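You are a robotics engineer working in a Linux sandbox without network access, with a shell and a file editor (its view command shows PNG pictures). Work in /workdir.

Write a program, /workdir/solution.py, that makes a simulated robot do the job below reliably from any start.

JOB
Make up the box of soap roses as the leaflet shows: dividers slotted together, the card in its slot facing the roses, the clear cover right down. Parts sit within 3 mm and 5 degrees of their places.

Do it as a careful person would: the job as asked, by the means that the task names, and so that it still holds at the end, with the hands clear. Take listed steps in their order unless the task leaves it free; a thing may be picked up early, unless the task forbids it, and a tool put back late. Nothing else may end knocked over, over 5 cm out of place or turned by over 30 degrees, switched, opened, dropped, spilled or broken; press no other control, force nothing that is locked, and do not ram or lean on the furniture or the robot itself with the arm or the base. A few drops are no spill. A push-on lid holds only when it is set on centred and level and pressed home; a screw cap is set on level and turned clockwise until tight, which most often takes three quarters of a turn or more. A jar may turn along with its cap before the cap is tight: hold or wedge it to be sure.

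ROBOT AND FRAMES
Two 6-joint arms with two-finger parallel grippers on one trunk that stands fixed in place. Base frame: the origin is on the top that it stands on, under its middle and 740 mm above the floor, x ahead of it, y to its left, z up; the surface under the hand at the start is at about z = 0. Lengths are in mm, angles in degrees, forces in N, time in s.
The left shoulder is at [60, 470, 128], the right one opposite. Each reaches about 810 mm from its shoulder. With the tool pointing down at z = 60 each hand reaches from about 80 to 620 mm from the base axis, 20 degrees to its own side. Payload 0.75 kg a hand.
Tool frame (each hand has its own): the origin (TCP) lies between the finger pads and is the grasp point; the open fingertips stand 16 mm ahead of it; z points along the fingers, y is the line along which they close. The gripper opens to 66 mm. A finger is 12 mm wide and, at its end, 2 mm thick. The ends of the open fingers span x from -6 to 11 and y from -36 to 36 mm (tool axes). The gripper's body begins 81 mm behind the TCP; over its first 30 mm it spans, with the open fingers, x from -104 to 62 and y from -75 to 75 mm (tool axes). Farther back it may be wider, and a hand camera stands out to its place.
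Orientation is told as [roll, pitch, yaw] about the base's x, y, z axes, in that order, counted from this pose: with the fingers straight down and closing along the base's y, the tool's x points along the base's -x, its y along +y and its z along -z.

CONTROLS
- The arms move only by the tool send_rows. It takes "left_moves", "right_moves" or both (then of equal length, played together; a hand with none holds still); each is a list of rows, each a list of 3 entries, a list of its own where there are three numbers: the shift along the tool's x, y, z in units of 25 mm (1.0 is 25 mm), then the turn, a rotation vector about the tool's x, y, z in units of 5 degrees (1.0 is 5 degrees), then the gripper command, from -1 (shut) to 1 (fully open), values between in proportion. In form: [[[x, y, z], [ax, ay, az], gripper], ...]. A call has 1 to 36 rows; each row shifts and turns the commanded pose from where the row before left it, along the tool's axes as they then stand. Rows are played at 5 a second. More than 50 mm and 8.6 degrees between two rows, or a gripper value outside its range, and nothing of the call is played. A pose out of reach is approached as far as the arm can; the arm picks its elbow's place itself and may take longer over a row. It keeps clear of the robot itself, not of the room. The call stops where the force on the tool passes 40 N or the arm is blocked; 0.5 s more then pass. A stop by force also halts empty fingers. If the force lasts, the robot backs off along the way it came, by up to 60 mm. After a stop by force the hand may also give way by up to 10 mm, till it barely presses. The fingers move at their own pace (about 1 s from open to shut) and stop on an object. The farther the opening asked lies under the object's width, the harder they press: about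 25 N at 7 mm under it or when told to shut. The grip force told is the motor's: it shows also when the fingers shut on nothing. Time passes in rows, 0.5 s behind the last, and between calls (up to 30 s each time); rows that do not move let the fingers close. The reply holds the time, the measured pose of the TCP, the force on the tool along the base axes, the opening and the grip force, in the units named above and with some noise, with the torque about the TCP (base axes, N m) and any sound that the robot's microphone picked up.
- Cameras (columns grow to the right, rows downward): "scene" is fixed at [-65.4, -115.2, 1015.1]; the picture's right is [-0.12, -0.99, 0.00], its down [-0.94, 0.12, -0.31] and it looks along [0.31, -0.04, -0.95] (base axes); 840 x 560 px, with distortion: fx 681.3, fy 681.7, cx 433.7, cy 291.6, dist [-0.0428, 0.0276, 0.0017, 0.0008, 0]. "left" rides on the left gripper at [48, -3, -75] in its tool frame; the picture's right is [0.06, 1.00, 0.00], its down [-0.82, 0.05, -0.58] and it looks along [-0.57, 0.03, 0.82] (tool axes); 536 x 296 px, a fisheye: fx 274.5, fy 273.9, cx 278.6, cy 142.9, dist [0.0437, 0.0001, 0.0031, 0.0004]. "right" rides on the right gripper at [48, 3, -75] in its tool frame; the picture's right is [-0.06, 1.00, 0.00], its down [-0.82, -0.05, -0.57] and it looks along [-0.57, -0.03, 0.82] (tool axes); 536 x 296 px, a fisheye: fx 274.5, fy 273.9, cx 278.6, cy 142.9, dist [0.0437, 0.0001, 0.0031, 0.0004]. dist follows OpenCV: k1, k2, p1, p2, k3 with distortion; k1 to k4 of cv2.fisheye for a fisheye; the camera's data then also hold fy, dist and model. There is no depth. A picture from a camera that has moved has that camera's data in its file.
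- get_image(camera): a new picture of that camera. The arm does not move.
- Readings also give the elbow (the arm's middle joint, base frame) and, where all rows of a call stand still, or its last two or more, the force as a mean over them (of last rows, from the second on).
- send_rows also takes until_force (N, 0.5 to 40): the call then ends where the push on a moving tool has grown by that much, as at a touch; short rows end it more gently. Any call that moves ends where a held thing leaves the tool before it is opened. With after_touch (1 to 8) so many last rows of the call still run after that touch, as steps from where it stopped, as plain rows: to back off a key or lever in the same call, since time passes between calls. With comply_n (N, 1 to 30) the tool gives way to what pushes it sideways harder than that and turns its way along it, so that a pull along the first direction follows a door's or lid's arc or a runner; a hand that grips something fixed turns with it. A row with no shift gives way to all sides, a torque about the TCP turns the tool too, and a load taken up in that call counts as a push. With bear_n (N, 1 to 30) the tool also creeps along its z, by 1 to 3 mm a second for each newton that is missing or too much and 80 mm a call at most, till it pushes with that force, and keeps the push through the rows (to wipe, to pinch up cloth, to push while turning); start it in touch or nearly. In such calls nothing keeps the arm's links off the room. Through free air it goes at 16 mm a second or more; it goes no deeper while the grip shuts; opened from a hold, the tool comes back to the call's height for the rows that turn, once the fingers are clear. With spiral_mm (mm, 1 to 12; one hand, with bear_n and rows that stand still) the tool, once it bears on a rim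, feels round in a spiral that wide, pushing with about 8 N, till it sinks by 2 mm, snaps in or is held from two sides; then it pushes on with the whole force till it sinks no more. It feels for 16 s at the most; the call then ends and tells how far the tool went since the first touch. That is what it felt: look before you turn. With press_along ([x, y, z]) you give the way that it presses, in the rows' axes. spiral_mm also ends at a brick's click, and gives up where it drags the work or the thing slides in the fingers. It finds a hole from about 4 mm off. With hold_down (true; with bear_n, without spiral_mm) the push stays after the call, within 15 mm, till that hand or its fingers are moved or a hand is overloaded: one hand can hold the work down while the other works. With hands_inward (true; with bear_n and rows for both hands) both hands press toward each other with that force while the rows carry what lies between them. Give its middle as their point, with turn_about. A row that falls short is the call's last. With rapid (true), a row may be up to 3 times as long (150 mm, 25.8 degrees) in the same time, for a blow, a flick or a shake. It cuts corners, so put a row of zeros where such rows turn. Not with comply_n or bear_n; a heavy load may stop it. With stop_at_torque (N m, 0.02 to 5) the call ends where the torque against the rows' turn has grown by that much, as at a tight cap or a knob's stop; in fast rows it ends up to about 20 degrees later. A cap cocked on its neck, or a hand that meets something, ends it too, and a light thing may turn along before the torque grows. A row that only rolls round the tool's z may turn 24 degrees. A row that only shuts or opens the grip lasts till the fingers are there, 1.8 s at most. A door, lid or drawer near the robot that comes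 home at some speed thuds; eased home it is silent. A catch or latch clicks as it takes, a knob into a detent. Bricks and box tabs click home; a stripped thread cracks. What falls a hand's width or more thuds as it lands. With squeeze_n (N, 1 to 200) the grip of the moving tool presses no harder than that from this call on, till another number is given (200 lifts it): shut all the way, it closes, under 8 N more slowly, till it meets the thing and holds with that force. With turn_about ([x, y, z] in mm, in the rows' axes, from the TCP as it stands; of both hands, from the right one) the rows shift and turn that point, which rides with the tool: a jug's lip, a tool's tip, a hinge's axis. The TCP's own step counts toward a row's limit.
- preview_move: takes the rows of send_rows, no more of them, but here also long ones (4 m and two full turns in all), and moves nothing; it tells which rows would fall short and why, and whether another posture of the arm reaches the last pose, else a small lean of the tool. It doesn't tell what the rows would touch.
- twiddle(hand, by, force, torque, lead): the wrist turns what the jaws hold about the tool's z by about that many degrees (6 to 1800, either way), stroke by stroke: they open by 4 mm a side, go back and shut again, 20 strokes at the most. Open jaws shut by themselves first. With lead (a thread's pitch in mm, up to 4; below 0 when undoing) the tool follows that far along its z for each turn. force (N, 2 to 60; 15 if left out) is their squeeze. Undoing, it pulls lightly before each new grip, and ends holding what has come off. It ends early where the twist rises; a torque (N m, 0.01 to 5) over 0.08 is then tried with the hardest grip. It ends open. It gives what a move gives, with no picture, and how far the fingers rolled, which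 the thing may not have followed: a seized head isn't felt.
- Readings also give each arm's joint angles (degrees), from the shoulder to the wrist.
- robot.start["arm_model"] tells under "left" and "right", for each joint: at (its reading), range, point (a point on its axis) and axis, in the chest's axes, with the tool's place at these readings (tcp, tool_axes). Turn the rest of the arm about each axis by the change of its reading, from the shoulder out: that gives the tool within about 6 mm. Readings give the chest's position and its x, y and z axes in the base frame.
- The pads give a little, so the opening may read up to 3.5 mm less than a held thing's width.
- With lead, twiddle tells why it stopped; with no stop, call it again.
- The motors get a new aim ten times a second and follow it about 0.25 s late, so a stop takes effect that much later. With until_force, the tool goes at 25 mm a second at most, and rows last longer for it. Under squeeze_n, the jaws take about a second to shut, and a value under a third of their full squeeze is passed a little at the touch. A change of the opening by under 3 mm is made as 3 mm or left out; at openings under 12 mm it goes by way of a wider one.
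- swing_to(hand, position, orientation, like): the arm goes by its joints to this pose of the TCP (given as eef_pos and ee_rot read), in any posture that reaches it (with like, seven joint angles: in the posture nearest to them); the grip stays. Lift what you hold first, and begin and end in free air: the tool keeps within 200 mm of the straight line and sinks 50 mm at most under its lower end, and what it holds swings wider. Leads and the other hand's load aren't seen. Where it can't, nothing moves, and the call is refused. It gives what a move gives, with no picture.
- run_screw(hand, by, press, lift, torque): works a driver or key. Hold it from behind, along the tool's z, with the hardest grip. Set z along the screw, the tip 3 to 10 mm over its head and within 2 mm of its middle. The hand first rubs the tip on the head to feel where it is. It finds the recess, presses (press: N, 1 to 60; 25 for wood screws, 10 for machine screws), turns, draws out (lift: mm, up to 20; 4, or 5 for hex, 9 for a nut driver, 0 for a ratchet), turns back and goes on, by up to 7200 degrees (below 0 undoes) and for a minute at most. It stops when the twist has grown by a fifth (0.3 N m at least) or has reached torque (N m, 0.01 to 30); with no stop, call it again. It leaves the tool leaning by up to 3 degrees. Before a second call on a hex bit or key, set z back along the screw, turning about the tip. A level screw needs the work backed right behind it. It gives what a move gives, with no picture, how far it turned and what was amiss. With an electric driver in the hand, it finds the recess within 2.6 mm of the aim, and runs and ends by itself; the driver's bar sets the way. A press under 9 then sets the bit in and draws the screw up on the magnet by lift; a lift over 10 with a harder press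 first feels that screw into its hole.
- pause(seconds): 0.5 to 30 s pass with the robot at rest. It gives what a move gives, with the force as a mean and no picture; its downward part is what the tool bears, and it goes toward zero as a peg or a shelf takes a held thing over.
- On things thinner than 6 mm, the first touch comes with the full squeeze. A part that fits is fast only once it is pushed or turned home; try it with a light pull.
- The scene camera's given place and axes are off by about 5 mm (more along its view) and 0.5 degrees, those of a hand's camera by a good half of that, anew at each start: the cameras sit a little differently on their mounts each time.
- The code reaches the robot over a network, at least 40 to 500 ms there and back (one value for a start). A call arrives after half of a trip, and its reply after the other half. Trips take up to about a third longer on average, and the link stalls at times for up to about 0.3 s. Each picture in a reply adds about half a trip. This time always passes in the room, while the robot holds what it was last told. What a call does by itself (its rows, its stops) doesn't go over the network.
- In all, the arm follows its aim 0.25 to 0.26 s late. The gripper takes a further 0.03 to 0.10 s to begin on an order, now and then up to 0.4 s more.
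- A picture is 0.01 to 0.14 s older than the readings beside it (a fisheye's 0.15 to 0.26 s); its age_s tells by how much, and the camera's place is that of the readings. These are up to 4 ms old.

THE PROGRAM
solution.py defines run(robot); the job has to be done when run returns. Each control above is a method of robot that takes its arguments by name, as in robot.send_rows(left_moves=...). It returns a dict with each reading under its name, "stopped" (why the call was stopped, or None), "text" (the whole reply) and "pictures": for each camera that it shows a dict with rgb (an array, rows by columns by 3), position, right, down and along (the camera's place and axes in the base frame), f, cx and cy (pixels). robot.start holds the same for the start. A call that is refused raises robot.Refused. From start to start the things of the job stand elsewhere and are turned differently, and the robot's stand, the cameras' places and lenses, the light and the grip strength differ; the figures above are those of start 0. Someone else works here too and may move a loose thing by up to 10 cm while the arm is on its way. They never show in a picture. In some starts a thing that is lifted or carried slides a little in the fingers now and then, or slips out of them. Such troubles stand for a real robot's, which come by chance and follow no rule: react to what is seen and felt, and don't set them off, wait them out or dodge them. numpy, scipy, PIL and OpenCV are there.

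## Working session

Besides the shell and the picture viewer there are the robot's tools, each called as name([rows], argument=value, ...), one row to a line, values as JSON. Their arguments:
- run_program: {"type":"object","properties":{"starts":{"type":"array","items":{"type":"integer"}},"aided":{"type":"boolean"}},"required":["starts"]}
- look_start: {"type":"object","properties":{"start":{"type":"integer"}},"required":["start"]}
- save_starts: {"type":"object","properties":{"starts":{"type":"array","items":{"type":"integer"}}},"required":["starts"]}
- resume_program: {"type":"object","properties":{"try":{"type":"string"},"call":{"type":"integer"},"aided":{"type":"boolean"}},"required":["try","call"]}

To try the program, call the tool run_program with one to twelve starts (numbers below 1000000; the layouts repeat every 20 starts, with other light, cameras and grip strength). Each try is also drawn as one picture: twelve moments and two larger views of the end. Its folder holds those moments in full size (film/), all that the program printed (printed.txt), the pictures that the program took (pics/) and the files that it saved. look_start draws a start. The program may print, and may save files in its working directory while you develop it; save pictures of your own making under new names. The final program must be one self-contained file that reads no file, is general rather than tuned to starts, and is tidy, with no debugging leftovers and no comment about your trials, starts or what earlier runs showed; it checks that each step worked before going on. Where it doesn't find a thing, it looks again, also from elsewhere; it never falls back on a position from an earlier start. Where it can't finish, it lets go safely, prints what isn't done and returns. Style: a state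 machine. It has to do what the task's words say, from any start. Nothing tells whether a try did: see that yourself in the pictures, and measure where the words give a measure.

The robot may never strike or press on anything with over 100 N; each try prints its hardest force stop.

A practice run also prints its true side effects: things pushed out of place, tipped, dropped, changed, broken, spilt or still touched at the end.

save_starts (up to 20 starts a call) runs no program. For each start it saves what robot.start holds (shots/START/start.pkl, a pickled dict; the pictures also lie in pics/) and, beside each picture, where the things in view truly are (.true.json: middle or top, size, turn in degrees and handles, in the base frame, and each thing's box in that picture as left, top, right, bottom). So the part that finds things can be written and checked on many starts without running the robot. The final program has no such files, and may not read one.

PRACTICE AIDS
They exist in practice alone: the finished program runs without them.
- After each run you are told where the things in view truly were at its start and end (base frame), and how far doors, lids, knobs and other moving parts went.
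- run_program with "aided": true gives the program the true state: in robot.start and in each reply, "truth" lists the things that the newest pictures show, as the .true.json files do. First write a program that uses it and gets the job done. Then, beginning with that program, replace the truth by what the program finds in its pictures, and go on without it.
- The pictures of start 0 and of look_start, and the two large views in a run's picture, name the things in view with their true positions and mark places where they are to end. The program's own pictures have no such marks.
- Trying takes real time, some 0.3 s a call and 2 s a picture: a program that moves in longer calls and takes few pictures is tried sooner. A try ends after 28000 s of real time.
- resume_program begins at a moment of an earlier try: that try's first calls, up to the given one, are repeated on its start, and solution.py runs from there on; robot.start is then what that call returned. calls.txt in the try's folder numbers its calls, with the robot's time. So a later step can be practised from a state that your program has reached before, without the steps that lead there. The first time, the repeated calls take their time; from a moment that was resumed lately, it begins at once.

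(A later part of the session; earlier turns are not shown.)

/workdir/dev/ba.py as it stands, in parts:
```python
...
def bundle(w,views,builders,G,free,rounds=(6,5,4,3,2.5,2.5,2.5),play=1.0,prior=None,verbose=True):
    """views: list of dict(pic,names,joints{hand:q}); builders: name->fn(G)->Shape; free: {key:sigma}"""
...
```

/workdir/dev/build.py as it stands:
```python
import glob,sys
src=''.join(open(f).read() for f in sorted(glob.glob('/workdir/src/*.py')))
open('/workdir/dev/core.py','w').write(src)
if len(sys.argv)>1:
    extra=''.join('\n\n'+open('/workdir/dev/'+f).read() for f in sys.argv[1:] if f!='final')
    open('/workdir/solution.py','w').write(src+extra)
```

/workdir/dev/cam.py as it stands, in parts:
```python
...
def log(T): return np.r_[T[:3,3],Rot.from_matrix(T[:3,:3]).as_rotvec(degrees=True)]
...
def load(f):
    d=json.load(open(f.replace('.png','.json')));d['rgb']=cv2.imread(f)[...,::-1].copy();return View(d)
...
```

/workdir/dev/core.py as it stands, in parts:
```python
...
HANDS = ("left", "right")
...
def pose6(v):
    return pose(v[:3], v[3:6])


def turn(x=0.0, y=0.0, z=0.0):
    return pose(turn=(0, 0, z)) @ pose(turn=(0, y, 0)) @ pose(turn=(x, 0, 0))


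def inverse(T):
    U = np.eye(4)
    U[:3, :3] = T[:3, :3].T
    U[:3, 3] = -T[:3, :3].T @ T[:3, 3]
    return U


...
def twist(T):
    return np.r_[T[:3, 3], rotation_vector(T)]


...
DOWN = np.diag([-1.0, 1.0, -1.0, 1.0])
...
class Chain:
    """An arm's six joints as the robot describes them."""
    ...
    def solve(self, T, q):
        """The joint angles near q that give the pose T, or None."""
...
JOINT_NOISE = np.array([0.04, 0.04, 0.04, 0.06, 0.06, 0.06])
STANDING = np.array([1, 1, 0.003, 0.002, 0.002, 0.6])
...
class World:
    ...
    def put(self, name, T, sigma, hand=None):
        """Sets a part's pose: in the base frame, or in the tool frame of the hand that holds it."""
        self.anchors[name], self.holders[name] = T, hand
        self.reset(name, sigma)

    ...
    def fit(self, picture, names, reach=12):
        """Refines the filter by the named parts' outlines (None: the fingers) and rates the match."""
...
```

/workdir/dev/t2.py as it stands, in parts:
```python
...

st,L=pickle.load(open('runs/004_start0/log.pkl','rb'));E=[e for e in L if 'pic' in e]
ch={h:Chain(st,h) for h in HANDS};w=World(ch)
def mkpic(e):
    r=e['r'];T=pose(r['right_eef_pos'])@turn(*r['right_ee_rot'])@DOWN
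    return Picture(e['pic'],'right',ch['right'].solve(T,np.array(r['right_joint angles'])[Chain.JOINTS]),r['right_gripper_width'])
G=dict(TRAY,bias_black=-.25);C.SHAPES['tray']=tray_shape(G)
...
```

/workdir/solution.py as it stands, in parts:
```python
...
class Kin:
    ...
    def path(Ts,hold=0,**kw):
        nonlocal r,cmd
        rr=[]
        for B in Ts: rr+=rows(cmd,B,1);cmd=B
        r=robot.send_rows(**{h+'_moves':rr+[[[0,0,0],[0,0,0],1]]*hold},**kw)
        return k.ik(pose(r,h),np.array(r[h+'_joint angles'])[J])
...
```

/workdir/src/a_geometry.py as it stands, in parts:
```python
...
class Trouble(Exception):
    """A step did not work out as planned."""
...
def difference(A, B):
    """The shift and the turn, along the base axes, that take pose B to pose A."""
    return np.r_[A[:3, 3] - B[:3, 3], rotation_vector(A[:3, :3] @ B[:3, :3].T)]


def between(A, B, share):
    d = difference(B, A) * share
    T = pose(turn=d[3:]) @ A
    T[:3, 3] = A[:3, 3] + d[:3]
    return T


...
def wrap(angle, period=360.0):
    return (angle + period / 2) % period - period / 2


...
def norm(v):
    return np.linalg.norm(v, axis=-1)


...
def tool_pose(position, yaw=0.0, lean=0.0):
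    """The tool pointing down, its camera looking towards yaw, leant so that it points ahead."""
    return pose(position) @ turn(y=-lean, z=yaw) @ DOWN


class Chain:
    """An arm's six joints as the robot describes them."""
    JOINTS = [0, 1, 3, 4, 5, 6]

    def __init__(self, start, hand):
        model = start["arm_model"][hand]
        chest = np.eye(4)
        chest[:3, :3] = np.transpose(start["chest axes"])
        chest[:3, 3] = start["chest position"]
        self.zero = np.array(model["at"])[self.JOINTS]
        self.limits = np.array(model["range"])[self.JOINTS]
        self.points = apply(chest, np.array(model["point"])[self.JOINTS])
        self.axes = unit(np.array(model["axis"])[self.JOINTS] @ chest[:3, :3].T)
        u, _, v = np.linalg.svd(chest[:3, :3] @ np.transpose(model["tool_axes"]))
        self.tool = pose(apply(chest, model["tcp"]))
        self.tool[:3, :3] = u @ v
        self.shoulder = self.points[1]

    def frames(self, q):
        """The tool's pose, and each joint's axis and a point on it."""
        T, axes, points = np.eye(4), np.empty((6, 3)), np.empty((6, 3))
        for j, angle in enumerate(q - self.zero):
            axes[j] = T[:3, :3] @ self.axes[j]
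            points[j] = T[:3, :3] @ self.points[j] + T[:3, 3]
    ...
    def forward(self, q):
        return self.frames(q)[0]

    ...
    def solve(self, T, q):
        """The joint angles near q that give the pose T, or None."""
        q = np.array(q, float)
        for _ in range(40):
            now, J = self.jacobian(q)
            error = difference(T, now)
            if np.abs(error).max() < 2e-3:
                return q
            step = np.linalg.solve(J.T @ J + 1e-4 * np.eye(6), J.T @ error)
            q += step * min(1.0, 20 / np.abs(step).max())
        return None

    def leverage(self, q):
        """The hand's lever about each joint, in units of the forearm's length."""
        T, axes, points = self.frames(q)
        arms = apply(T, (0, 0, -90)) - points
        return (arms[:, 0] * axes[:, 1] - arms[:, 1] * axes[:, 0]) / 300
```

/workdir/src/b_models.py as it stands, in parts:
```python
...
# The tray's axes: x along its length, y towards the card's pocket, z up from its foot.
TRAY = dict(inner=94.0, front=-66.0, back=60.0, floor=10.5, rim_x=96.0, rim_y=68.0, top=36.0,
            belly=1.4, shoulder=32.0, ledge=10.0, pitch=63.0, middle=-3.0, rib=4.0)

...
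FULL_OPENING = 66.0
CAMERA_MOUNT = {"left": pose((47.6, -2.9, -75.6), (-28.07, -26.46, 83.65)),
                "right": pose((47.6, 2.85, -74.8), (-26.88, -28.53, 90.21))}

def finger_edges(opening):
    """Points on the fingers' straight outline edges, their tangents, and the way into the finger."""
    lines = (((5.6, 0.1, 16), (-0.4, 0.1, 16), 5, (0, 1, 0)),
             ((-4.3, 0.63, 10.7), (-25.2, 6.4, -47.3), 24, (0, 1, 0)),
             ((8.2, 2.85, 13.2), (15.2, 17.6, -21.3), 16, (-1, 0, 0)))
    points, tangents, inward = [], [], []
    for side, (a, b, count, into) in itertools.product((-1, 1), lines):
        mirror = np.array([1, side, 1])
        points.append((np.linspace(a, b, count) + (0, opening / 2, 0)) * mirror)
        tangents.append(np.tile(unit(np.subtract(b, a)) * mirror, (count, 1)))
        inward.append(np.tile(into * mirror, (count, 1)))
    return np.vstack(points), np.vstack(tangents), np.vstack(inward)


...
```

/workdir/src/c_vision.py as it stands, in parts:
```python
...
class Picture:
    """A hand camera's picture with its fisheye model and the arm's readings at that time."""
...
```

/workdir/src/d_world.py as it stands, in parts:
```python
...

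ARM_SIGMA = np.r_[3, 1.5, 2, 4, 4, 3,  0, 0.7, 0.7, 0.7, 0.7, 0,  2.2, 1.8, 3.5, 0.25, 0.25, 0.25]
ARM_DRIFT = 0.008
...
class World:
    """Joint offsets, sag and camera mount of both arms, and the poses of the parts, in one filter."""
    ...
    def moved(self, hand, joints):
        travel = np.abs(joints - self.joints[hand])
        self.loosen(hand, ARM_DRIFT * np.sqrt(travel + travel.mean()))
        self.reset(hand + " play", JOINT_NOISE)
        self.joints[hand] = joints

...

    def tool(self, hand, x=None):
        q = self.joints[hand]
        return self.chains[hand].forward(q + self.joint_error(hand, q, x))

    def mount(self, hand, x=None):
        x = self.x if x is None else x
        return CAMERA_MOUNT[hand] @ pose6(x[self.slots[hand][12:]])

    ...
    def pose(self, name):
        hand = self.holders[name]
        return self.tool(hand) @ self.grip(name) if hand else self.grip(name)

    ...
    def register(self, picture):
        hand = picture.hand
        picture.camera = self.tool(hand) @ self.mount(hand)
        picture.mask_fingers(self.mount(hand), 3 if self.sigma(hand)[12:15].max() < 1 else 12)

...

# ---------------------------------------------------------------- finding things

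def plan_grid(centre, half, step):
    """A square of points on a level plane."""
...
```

View /workdir/dev/a.png

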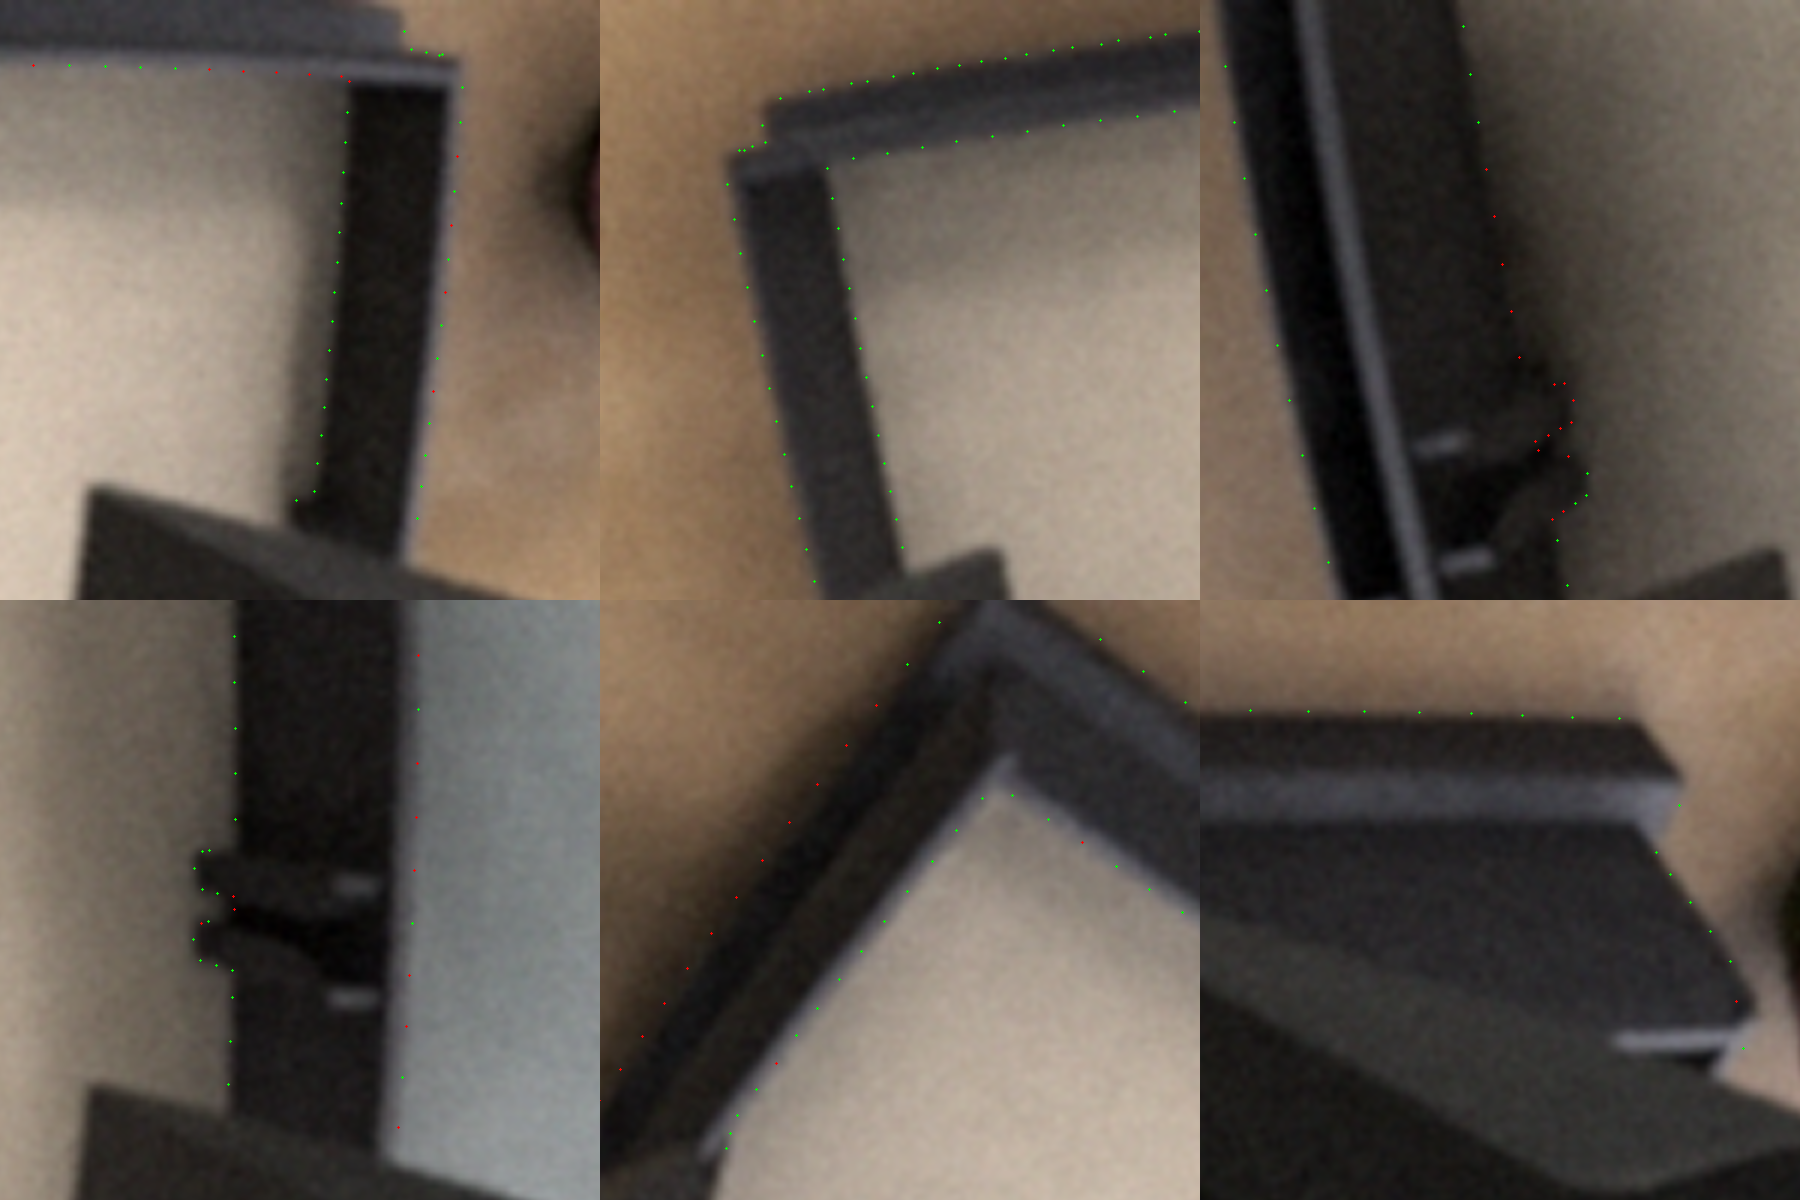

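```bash
cd /workdir; sed -i 's/rim_x=96.0, rim_y=68.0/rim_x=95.7, rim_y=67.8/; s/belly=1.4,/belly=1.3,/' src/b_models.py; python dev/build.py
cat > dev/t3.py <<'EOF'
from ba import *
import ba
mode=sys.argv[1]
st,L=pickle.load(open('runs/004_start0/log.pkl','rb'));E=[e for e in L if 'pic' in e]
ex=np.zeros(24)
if 'g' in mode: ex[:6]=1
if 's' in mode: ex[6:9]=5
if 't' in mode: ex[9:12]=1
if 'b' in mode: ex[12:18]=.2
C.ARM_SIGMA=np.r_[C.ARM_SIGMA,ex]
SG={}
class W(World):
    def joint_error(s,hand,q,x=None):
        x=s.x if x is None else x;a=x[s.slots[hand]]
        return super().joint_error(hand,q,x)+a[18:24]*(q-s.chains[hand].zero)/57.3+a[30:36]*SG.get(q.tobytes(),0)
    def tool(s,hand,x=None):
        x=s.x if x is None else x;a=x[s.slots[hand]];sh=pose(s.chains[hand].shoulder)
        return sh@pose6(a[24:30])@inverse(sh)@super().tool(hand,x)
    def mount(s,hand,x=None):
        x=s.x if x is None else x
        return CAMERA_MOUNT[hand]@pose6(x[s.slots[hand][12:18]])
ch={h:Chain(st,h) for h in HANDS};w=W(ch)
def mkpic(e):
    r=e['r'];T=pose(r['right_eef_pos'])@turn(*r['right_ee_rot'])@DOWN
    return Picture(e['pic'],'right',ch['right'].solve(T,np.array(r['right_joint angles'])[Chain.JOINTS]),r['right_gripper_width'])
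G=dict(TRAY,bias_black=-.25)
w.joints['left']=w.joints['left']+[-30,0,0,0,0,0]
w.put('tray',pose((296,-169,9),(0,0,-91)),STANDING*[.4,.4,1,1,1,.5]);prior=w.P.copy()
w.x[w.slots['right'][:6]]=[-2.6,0,-.8,3.95,3.4,-1.9]
for i in [26,25,27,21,22,23,20,15,0]:
    p=mkpic(E[i]);w.moved('right',p.joints);w.fit(p,[None,'tray'],16)
V=[];last=ch['right'].zero;sg=np.zeros(6)
for e in E:
    p=mkpic(e);V.append(dict(pic=p,names=[None,'tray'] if p.opening>60 else ['tray'],joints={'right':p.joints}))
    sg=np.clip(sg+(p.joints-last)/.5,-1,1);last=p.joints;SG[p.joints.tobytes()]=sg
at,pl=bundle(w,V,{'tray':tray_shape},G,dict(bias_black=.1),rounds=(8,6,5,4,3,2.5,2.5,2.5,2.5),prior=prior,play=1,verbose=False)
print(mode,twist(w.pose('tray')),(pl/JOINT_NOISE).std().round(3))
EOF
export OMP_NUM_THREADS=1 OPENBLAS_NUM_THREADS=1; for m in "n g" "s t" "b gstb"; do for k in $m; do (python dev/t3.py $k | tail -3 > /tmp/o_$k) & done; wait; done; cat /tmp/o_{n,g,s,t,b,gstb} | grep -v '^left' | cut -c1-330
```

```text
right [-2.54  0.35 -0.59  4.08  3.24 -0.67  0.   -0.31 -0.11  0.02 -0.17  0.   -3.08  2.08 -0.09  0.16  0.15  0.31 -0.    0.   -0.    0.    0.    0.    0.   -0.   -0.    0.    0.   -0.   -0.   -0.   -0.
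 -0.    0.    0.    0.    0.    0.    0.    0.    0.  ]
n [ 295.61 -168.93    9.     -0.     -0.    -92.3 ] 0.738
right [-2.51  0.39 -0.57  4.05  3.24 -0.73  0.   -0.32 -0.15  0.49  0.11 -0.   -3.08  2.09 -0.1   0.16  0.15  0.31 -0.26 -0.07 -0.02  0.06  0.04  0.02  0.   -0.   -0.    0.    0.   -0.   -0.   -0.   -0.
 -0.    0.   -0.    0.    0.    0.    0.    0.    0.  ]
g [ 295.78 -168.75    9.      0.     -0.    -92.22] 0.698
right [-1.39 -0.26 -0.17  4.07  3.3  -0.66  0.   -0.1  -0.33  0.26 -0.01 -0.   -3.08  2.09 -0.1   0.16  0.15  0.31 -0.    0.   -0.    0.   -0.    0.    7.08 -3.81 -1.27  0.    0.   -0.   -0.   -0.   -0.
 -0.    0.    0.    0.    0.    0.    0.    0.    0.  ]
s [ 295.95 -168.98    9.      0.     -0.    -91.18] 0.707
right [-2.26  0.88 -0.54  3.72  3.23 -0.83  0.   -0.41 -0.16 -0.09 -0.26  0.   -3.02  2.06 -0.09  0.14  0.12  0.3  -0.   -0.    0.   -0.   -0.    0.    0.   -0.   -0.    0.75  0.3  -0.25  0.   -0.   -0.
 -0.    0.    0.    0.    0.    0.    0.    0.    0.  ]
t [ 295.73 -168.9     9.     -0.     -0.    -92.01] 0.587
right [-2.54  0.22 -0.57  4.09  3.23 -0.73  0.   -0.21 -0.16  0.03  0.12  0.   -3.06  2.1  -0.09  0.17  0.14  0.3  -0.    0.   -0.    0.    0.    0.    0.   -0.   -0.    0.    0.   -0.   -0.04 -0.04 -0.01
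 -0.03  0.02 -0.02  0.    0.    0.    0.    0.    0.  ]
b [ 295.74 -168.78    9.     -0.     -0.    -92.26] 0.701
right [-1.47  0.28 -0.45  3.69  3.34 -0.83  0.   -0.21 -0.28 -0.19 -0.43  0.   -3.    2.08 -0.1   0.15  0.1   0.3  -0.13  0.08  0.13  0.   -0.06 -0.    5.07 -3.16 -1.24  0.65  0.4  -0.16  0.01 -0.02 -0.02
 -0.04  0.01  0.    0.    0.    0.    0.    0.    0.  ]
gstb [ 295.97 -168.98    9.     -0.     -0.    -91.13] 0.528/workdir/dev/core.py:437: RuntimeWarning: invalid value encountered in sqrt
  return np.sqrt(np.diag(self.P)[self.slots[name]])
/workdir/dev/core.py:437: RuntimeWarning: invalid value encountered in sqrt
  return np.sqrt(np.diag(self.P)[self.slots[name]])
/workdir/dev/core.py:437: RuntimeWarning: invalid value encountered in sqrt
  return np.sqrt(np.diag(self.P)[self.slots[name]])
```

```bash
cd /workdir; cat runs/003_start0/pics/002_right.json; python - <<'EOF'
import pickle,sys,numpy as np
sys.path.insert(0,'dev')
from core import *
np.set_printoptions(precision=3,suppress=True,linewidth=200)
for s in (0,1,5,7,12):
    st=pickle.load(open(f'shots/{s}/start.pkl','rb'))
    for h in HANDS:
        p=st['pictures'][h];Cm=pose(p['position']);Cm[:3,:3]=np.array([p['right'],p['down'],p['along']]).T
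        T=pose(st[h+'_eef_pos'])@turn(*st[h+'_ee_rot'])@DOWN
        print(s,h,twist(inverse(T)@Cm),p['f'],p['cx'],p['cy'])
print(st['arm_model']['left']);print(st['arm_model']['right']['range']);print({k:v for k,v in p.items() if k!='rgb'})
EOF
```

```text
{"position": [280.5, -165.6, 219.1], "right": [0.0607, 0.9982, 0.0044], "down": [0.8135, -0.052, 0.5792], "along": [0.5783, -0.0315, -0.8152], "f": 274.5, "cx": 278.6, "cy": 142.9, "fy": 273.9, "dist": [0.0437, 0.0001, 0.0031, 0.0004], "model": "fisheye", "age_s": 0.178}0 left [ 47.547  -2.121 -75.72  -27.994 -26.512  83.568] 274.5 278.6 142.9
0 right [ 47.304   2.962 -74.807 -26.746 -28.543  90.15 ] 274.5 278.6 142.9
1 left [ 47.621  -3.089 -75.66  -28.096 -26.412  83.661] 274.5 278.6 142.9
1 right [ 47.744   2.617 -75.03  -26.864 -28.417  90.194] 274.5 278.6 142.9
5 left [ 47.348  -3.238 -75.735 -27.988 -26.473  83.701] 274.5 278.6 142.9
5 right [ 47.464   2.772 -74.934 -26.926 -28.514  90.209] 274.5 278.6 142.9
7 left [ 48.081  -2.511 -75.543 -28.131 -26.575  83.645] 274.5 278.6 142.9
7 right [ 48.067   2.833 -74.841 -26.968 -28.701  90.233] 274.5 278.6 142.9
12 left [ 47.173  -3.418 -75.758 -28.033 -26.522  83.601] 274.5 278.6 142.9
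12 right [ 47.534   3.033 -74.731 -26.785 -28.588  90.211] 274.5 278.6 142.9
{'at': [51.17, 13.6, 0.0, 64.06, 0.07, 103.28, 50.85], 'range': [[-175.0, 175.0], [-104.0, 70.0], [0.0, 0.0], [2.0, 178.0], [-175.0, 175.0], [-105.0, 126.0], [-175.0, 175.0]], 'point': [[60.0, 470.0, -48.0], [60.0, 470.0, 0.0], [60.0, 470.0, 0.0], [140.5, 370.0, 277.6], [263.0, 217.7, 320.4], [324.3, 141.6, 341.7], [323.1, 142.9, 237.0]], 'axis': [[0.0, 0.0, -1.0], [0.779, 0.627, 0.0], [0.0, 0.0, 0.0], [0.779, 0.627, 0.0], [-0.6125, 0.7611, -0.2137], [0.7792, 0.6268, -0.0012], [0.0112, -0.0121, 0.9999]], 'slides': [False, False, False, False, False, False, False], 'tcp': [322.1, 144.1, 142.0], 'tool_axes': [[-0.9999, 0.005, 0.0105], [0.0052, 0.9999, 0.012], [-0.0104, 0.0121, -0.9999]]}
[[-175.0, 175.0], [-104.0, 70.0], [0.0, 0.0], [2.0, 178.0], [-175.0, 175.0], [-105.0, 126.0], [-175.0, 175.0]]
{'position': array([ 284.3, -117. ,  298.3]), 'right': array([ 0.055,  0.998, -0.014]), 'down': array([ 0.822, -0.037,  0.568]), 'along': array([ 0.567, -0.043, -0.823]), 'f': 274.5, 'cx': 278.6, 'cy': 142.9, 'fy': 273.9, 'dist': array([0.044, 0.   , 0.003, 0.   ]), 'model': 'fisheye', 'age_s': 0.251}
```

```bash
cd /workdir; python - <<'EOF'
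s=open('src/a_geometry.py').read()
s=s.replace('''    def leverage(self, q):''','''    def reach(self, T):
        """The joint angles that give the pose T with the elbow up, or None."""
        q = self.zero.copy()
        for j, vector in ((0, lambda U: U[:3, 3] - self.shoulder), (5, lambda U: U[:3, 0])):
            now, axes, _ = self.frames(q)
            a, b = (np.cross(axes[j], vector(U)) for U in (now, T))
            q[j] += np.degrees(np.arctan2(np.cross(a, b) @ axes[j], a @ b))
        q = self.solve(T, q)
        return None if q is None else wrap(q)

    def leverage(self, q):''')
s=s.replace('''    JOINTS = [0, 1, 3, 4, 5, 6]
''','''    JOINTS = [0, 1, 3, 4, 5, 6]
''').replace("for _ in range(40):","for _ in range(25):")
s=s.replace('''class Chain:''','''def read_pose(reply, hand):
    return pose(reply[hand + "_eef_pos"]) @ turn(*reply[hand + "_ee_rot"]) @ DOWN


class Chain:''')
s=s.replace('''        self.shoulder = self.points[1]
''','''        self.shoulder = self.points[1]
        lens = start["pictures"][hand]
        camera = pose(lens["position"])
        u, _, v = np.linalg.svd(np.transpose([lens["right"], lens["down"], lens["along"]]))
        camera[:3, :3] = u @ v
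        self.mount = inverse(read_pose(start, hand)) @ camera
''')
open('src/a_geometry.py','w').write(s)
s=open('src/b_models.py').read()
a=s.index('CAMERA_MOUNT = {');b=s.index('\n\n\ndef finger_edges')
s=s[:a].rstrip('\n')+s[b:]
open('src/b_models.py','w').write(s)
s=open('src/d_world.py').read()
s=s.replace('''ARM_SIGMA = np.r_[3, 1.5, 2, 4, 4, 3,  0, 0.7, 0.7, 0.7, 0.7, 0,  2.2, 1.8, 3.5, 0.25, 0.25, 0.25]''','''ARM_SIGMA = np.r_[3, 1.5, 2, 4, 4, 3,                  # joint offsets
                  0, 0.4, 0.4, 0.4, 0.4, 0,            # sag of each joint
                  2.2, 1.8, 3.5, 0.25, 0.25, 0.25,     # camera mount
                  4, 4, 2, 0.6, 0.6, 0]                # foot of the arm''')
s=s.replace("return np.sqrt(np.diag(self.P)[self.slots[name]])","return np.sqrt(np.abs(np.diag(self.P)[self.slots[name]]))")
s=s.replace('''    def tool(self, hand, x=None):
        q = self.joints[hand]
        return self.chains[hand].forward(q + self.joint_error(hand, q, x))
''','''    def foot(self, hand, x=None):
        x = self.x if x is None else x
        shoulder = pose(self.chains[hand].shoulder)
        return shoulder @ pose6(x[self.slots[hand][18:]]) @ inverse(shoulder)

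    def tool(self, hand, x=None):
        q = self.joints[hand]
        return self.foot(hand, x) @ self.chains[hand].forward(q + self.joint_error(hand, q, x))

    def readings_for(self, hand, T, near=None):
        """The joint readings at which the tool truly has the pose T, or None."""
        chain, T = self.chains[hand], inverse(self.foot(hand)) @ T
        q = chain.reach(T) if near is None else chain.solve(T, near)
        return None if q is None else q - self.joint_error(hand, q - self.x[self.slots[hand][:6]])
''')
s=s.replace("CAMERA_MOUNT[hand] @ pose6(x[self.slots[hand][12:]])","self.chains[hand].mount @ pose6(x[self.slots[hand][12:18]])")
a=s.index('\n\n# ---------------------------------------------------------------- finding things')
open('src/e_search.py','w').write(s[a:])
open('src/d_world.py','w').write(s[:a])
EOF
cat > src/f_arm.py <<'EOF'


# ---------------------------------------------------------------- moving an arm

DEAD_BAND = np.array([0.2, 0.6, 0.35, 0.15, 0.15, 0.25])
FAST, GENTLE, SLOW = 36.0, 12.0, 3.0     # mm a row at the most


class Arm:
    """Takes the true tool along given poses, making up for the joints' offsets and friction."""

    def __init__(self, robot, world, hand):
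        self.robot, self.world, self.hand = robot, world, hand
        self.chain = world.chains[hand]
        self.aim = read_pose(robot.start, hand)
        self.way, self.lag = np.zeros(6), np.zeros(6)
        self.jaws = FULL_OPENING
        self.note(robot.start)
        self.goal = self.joints

    def note(self, reply):
        listed = np.array(reply[self.hand + "_joint angles"])[Chain.JOINTS]
        solved = self.chain.solve(read_pose(reply, self.hand), listed)
        self.joints = listed if solved is None or np.abs(solved - listed).max() > 1 else solved
        self.opening = reply[self.hand + "_gripper_width"]
        self.world.moved(self.hand, self.joints)

    @property
    def tool(self):
        return self.world.tool(self.hand)

    def posture(self, T):
        """The readings for the true pose T, if the arm holds it with room to spare; else None."""
        q = self.world.readings_for(self.hand, T)
        if q is None or (q < self.chain.limits[:, 0] + 7).any() or (q > self.chain.limits[:, 1] - 7).any():
            return None
        return q if q[2] > 18 and q[4] > 12 and abs(q[3]) < 80 else None

    def path(self, q, T, speed):
        """Readings along the way from q to the true pose T: straight, and turning as the joints do."""
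        end = self.posture(T)
        if end is None:
            raise Trouble(f"the {self.hand} hand cannot reach {np.rint(T[:3, 3])}")
        a, b = (self.chain.forward(k)[:3, 3] for k in (q, end))
        turning = np.abs(end - q)[3:].sum() + abs(end[0] - q[0])
        count = int(np.ceil(1.3 * max(norm(b - a) / speed, turning / min(7.0, speed / 2.5)) + 0.01))
        way = []
        for step in np.arange(1, count + 1) / count:
            share = step - 0.3 * np.sin(2 * np.pi * step) / (2 * np.pi)
            mixed = q + share * (end - q)
            U = self.chain.forward(mixed)
            U[:3, 3] = a + share * (b - a)
            straight = self.chain.solve(U, mixed)
            way.append(mixed if straight is None else straight)
        return way

    def move(self, *poses, speed=FAST, rest=2, free=True, **options):
        """Moves through the poses; returns why the robot stopped on the way, or None."""
        way = [self.goal]
        for T in poses:
            way += self.path(way[-1], T, speed)
        aims = []
        for before, q in zip(way, way[1:]):
            self.way = np.clip(self.way + (q - before) / 0.12, -1, 1)
            aims.append(self.chain.forward(q + self.way * DEAD_BAND + self.lag))
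        self.goal = way[-1]
        stopped = self.play(aims + aims[-1:] * rest, **options)
        if free and not stopped:
            self.lag += 0.6 * np.abs(self.way) * np.clip(self.goal - self.joints, -2, 2)
        return stopped

    def play(self, aims, **options):
        rows = []
        for aim in aims:
            gap = difference(aim, self.aim)
            count = int(max(norm(gap[:3]) / 48, norm(gap[3:]) / 8.3)) + 1
            for left in range(count, 0, -1):
                step = between(self.aim, aim, 1 / left)
                shift, spin = np.split(twist(inverse(self.aim) @ step), 2)
                rows.append([(shift / 25).tolist(), (spin / 5).tolist(), 2 * self.jaws / FULL_OPENING - 1])
                self.aim = step
        for first in range(0, len(rows), 36):
            reply = self.robot.send_rows(**{self.hand + "_moves": rows[first:first + 36]}, **options)
            self.note(reply)
            if reply["stopped"]:
                self.goal, self.aim = self.joints, self.chain.forward(self.joints + self.lag)
                self.way = np.zeros(6)
                return reply["stopped"]
        return None

    def set_jaws(self, opening, rows=3, **options):
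        self.jaws = float(np.clip(opening, 0, FULL_OPENING))
        return self.play([self.aim] * rows, **options)

    def picture(self):
        data = self.robot.get_image(camera=self.hand)["pictures"][self.hand]
        picture = Picture(data, self.hand, self.joints, self.opening)
        self.world.register(picture)
        return picture
EOF
cat > dev/rec.py <<'EOF'
import pickle
np.set_printoptions(precision=2,suppress=True,linewidth=200)
class Recorder:
    def __init__(s,robot):
        s.robot=robot;s.start=robot.start;s.Refused=robot.Refused;s.log=[]
    def __getattr__(s,name):
        def call(**kw):
            r=getattr(s.robot,name)(**kw);s.log.append((name,kw,r));s.last=r;return r
        return call
    def save(s):
        if not getattr(s.robot,'replay',False):
            pickle.dump((dict(s.start),[(n,k,dict(r)) for n,k,r in s.log]),open('log.pkl','wb'))
EOF
cat > dev/x_survey.py <<'EOF'
def run(robot):
    robot=Recorder(robot)
    try:
        w=World({h:Chain(robot.start,h) for h in HANDS});A={h:Arm(robot,w,h) for h in HANDS}
        def view(h,p,yaw,lean=0):
            a=A[h];T=tool_pose(p,yaw,lean);s=a.move(T);print(h,p,s,a.goal-a.joints,a.lag);a.picture()
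        A['left'].move(tool_pose((220,300,250),-20))
        view('right',(230,-160,240),0,-15)
        view('right',(230,-300,220),0,0)
        view('right',(230,-430,240),0,-15)
        view('right',(300,-330,230),70,0)
        view('right',(300,-130,230),70,0)
        view('right',(280,-160,170),0,0)
        A['right'].move(tool_pose((250,-420,260),20))
        view('left',(230,180,240),0,-15)
        view('left',(300,200,230),-70,0)
        view('left',(260,20,230),-60,0)
        view('left',(240,40,230),0,-5)
    finally: robot.save()
EOF
python dev/build.py rec.py x_survey.py; python -c "
import sys;sys.path.insert(0,'.');import solution as C,pickle,numpy as np
st=pickle.load(open('shots/0/start.pkl','rb'))
class R:
    start=st;Refused=Exception
w=C.World({h:C.Chain(st,h) for h in C.HANDS});A={h:C.Arm(R,w,h) for h in C.HANDS}
for h,p,y,l in (('right',(230,-160,240),0,-15),('right',(300,-130,230),70,0),('right',(400,-20,40),0,30),('right',(300,-130,50),200,0),('left',(240,40,230),0,-5),('left',(260,20,230),-60,0),('left',(260,20,230),-200,0),('right',(424,-53,40),0,0),('right',(424,-53,110),0,0)):print(h,p,y,l,A[h].posture(C.tool_pose(p,y,l)))
"
```

```text
right (230, -160, 240) 0 -15 [ 54.44   4.2   83.88  12.4  100.56  55.76]
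right (300, -130, 230) 70 0 [ 54.8   11.23  75.13  -0.02  93.69 -15.24]
right (400, -20, 40) 0 30 [ 61.92  38.26  74.   -31.72  56.93  76.97]
right (300, -130, 50) 200 0 [  54.79   18.69   99.85   -0.03   61.42 -145.23]
left (240, 40, 230) 0 -5 [ 65.34  24.26  55.8    4.69 102.02  66.19]
left (260, 20, 230) -60 0 [ 66.04  29.83  46.49   0.   103.73   6.  ]
left (260, 20, 230) -200 0 [  66.05   29.79   46.55   -0.03  103.63 -134.  ]
right (424, -53, 40) 0 0 [48.89 46.34 53.69  0.03 79.99 48.84]
right (424, -53, 110) 0 0 [48.89 44.84 43.06  0.03 92.13 48.85]
```

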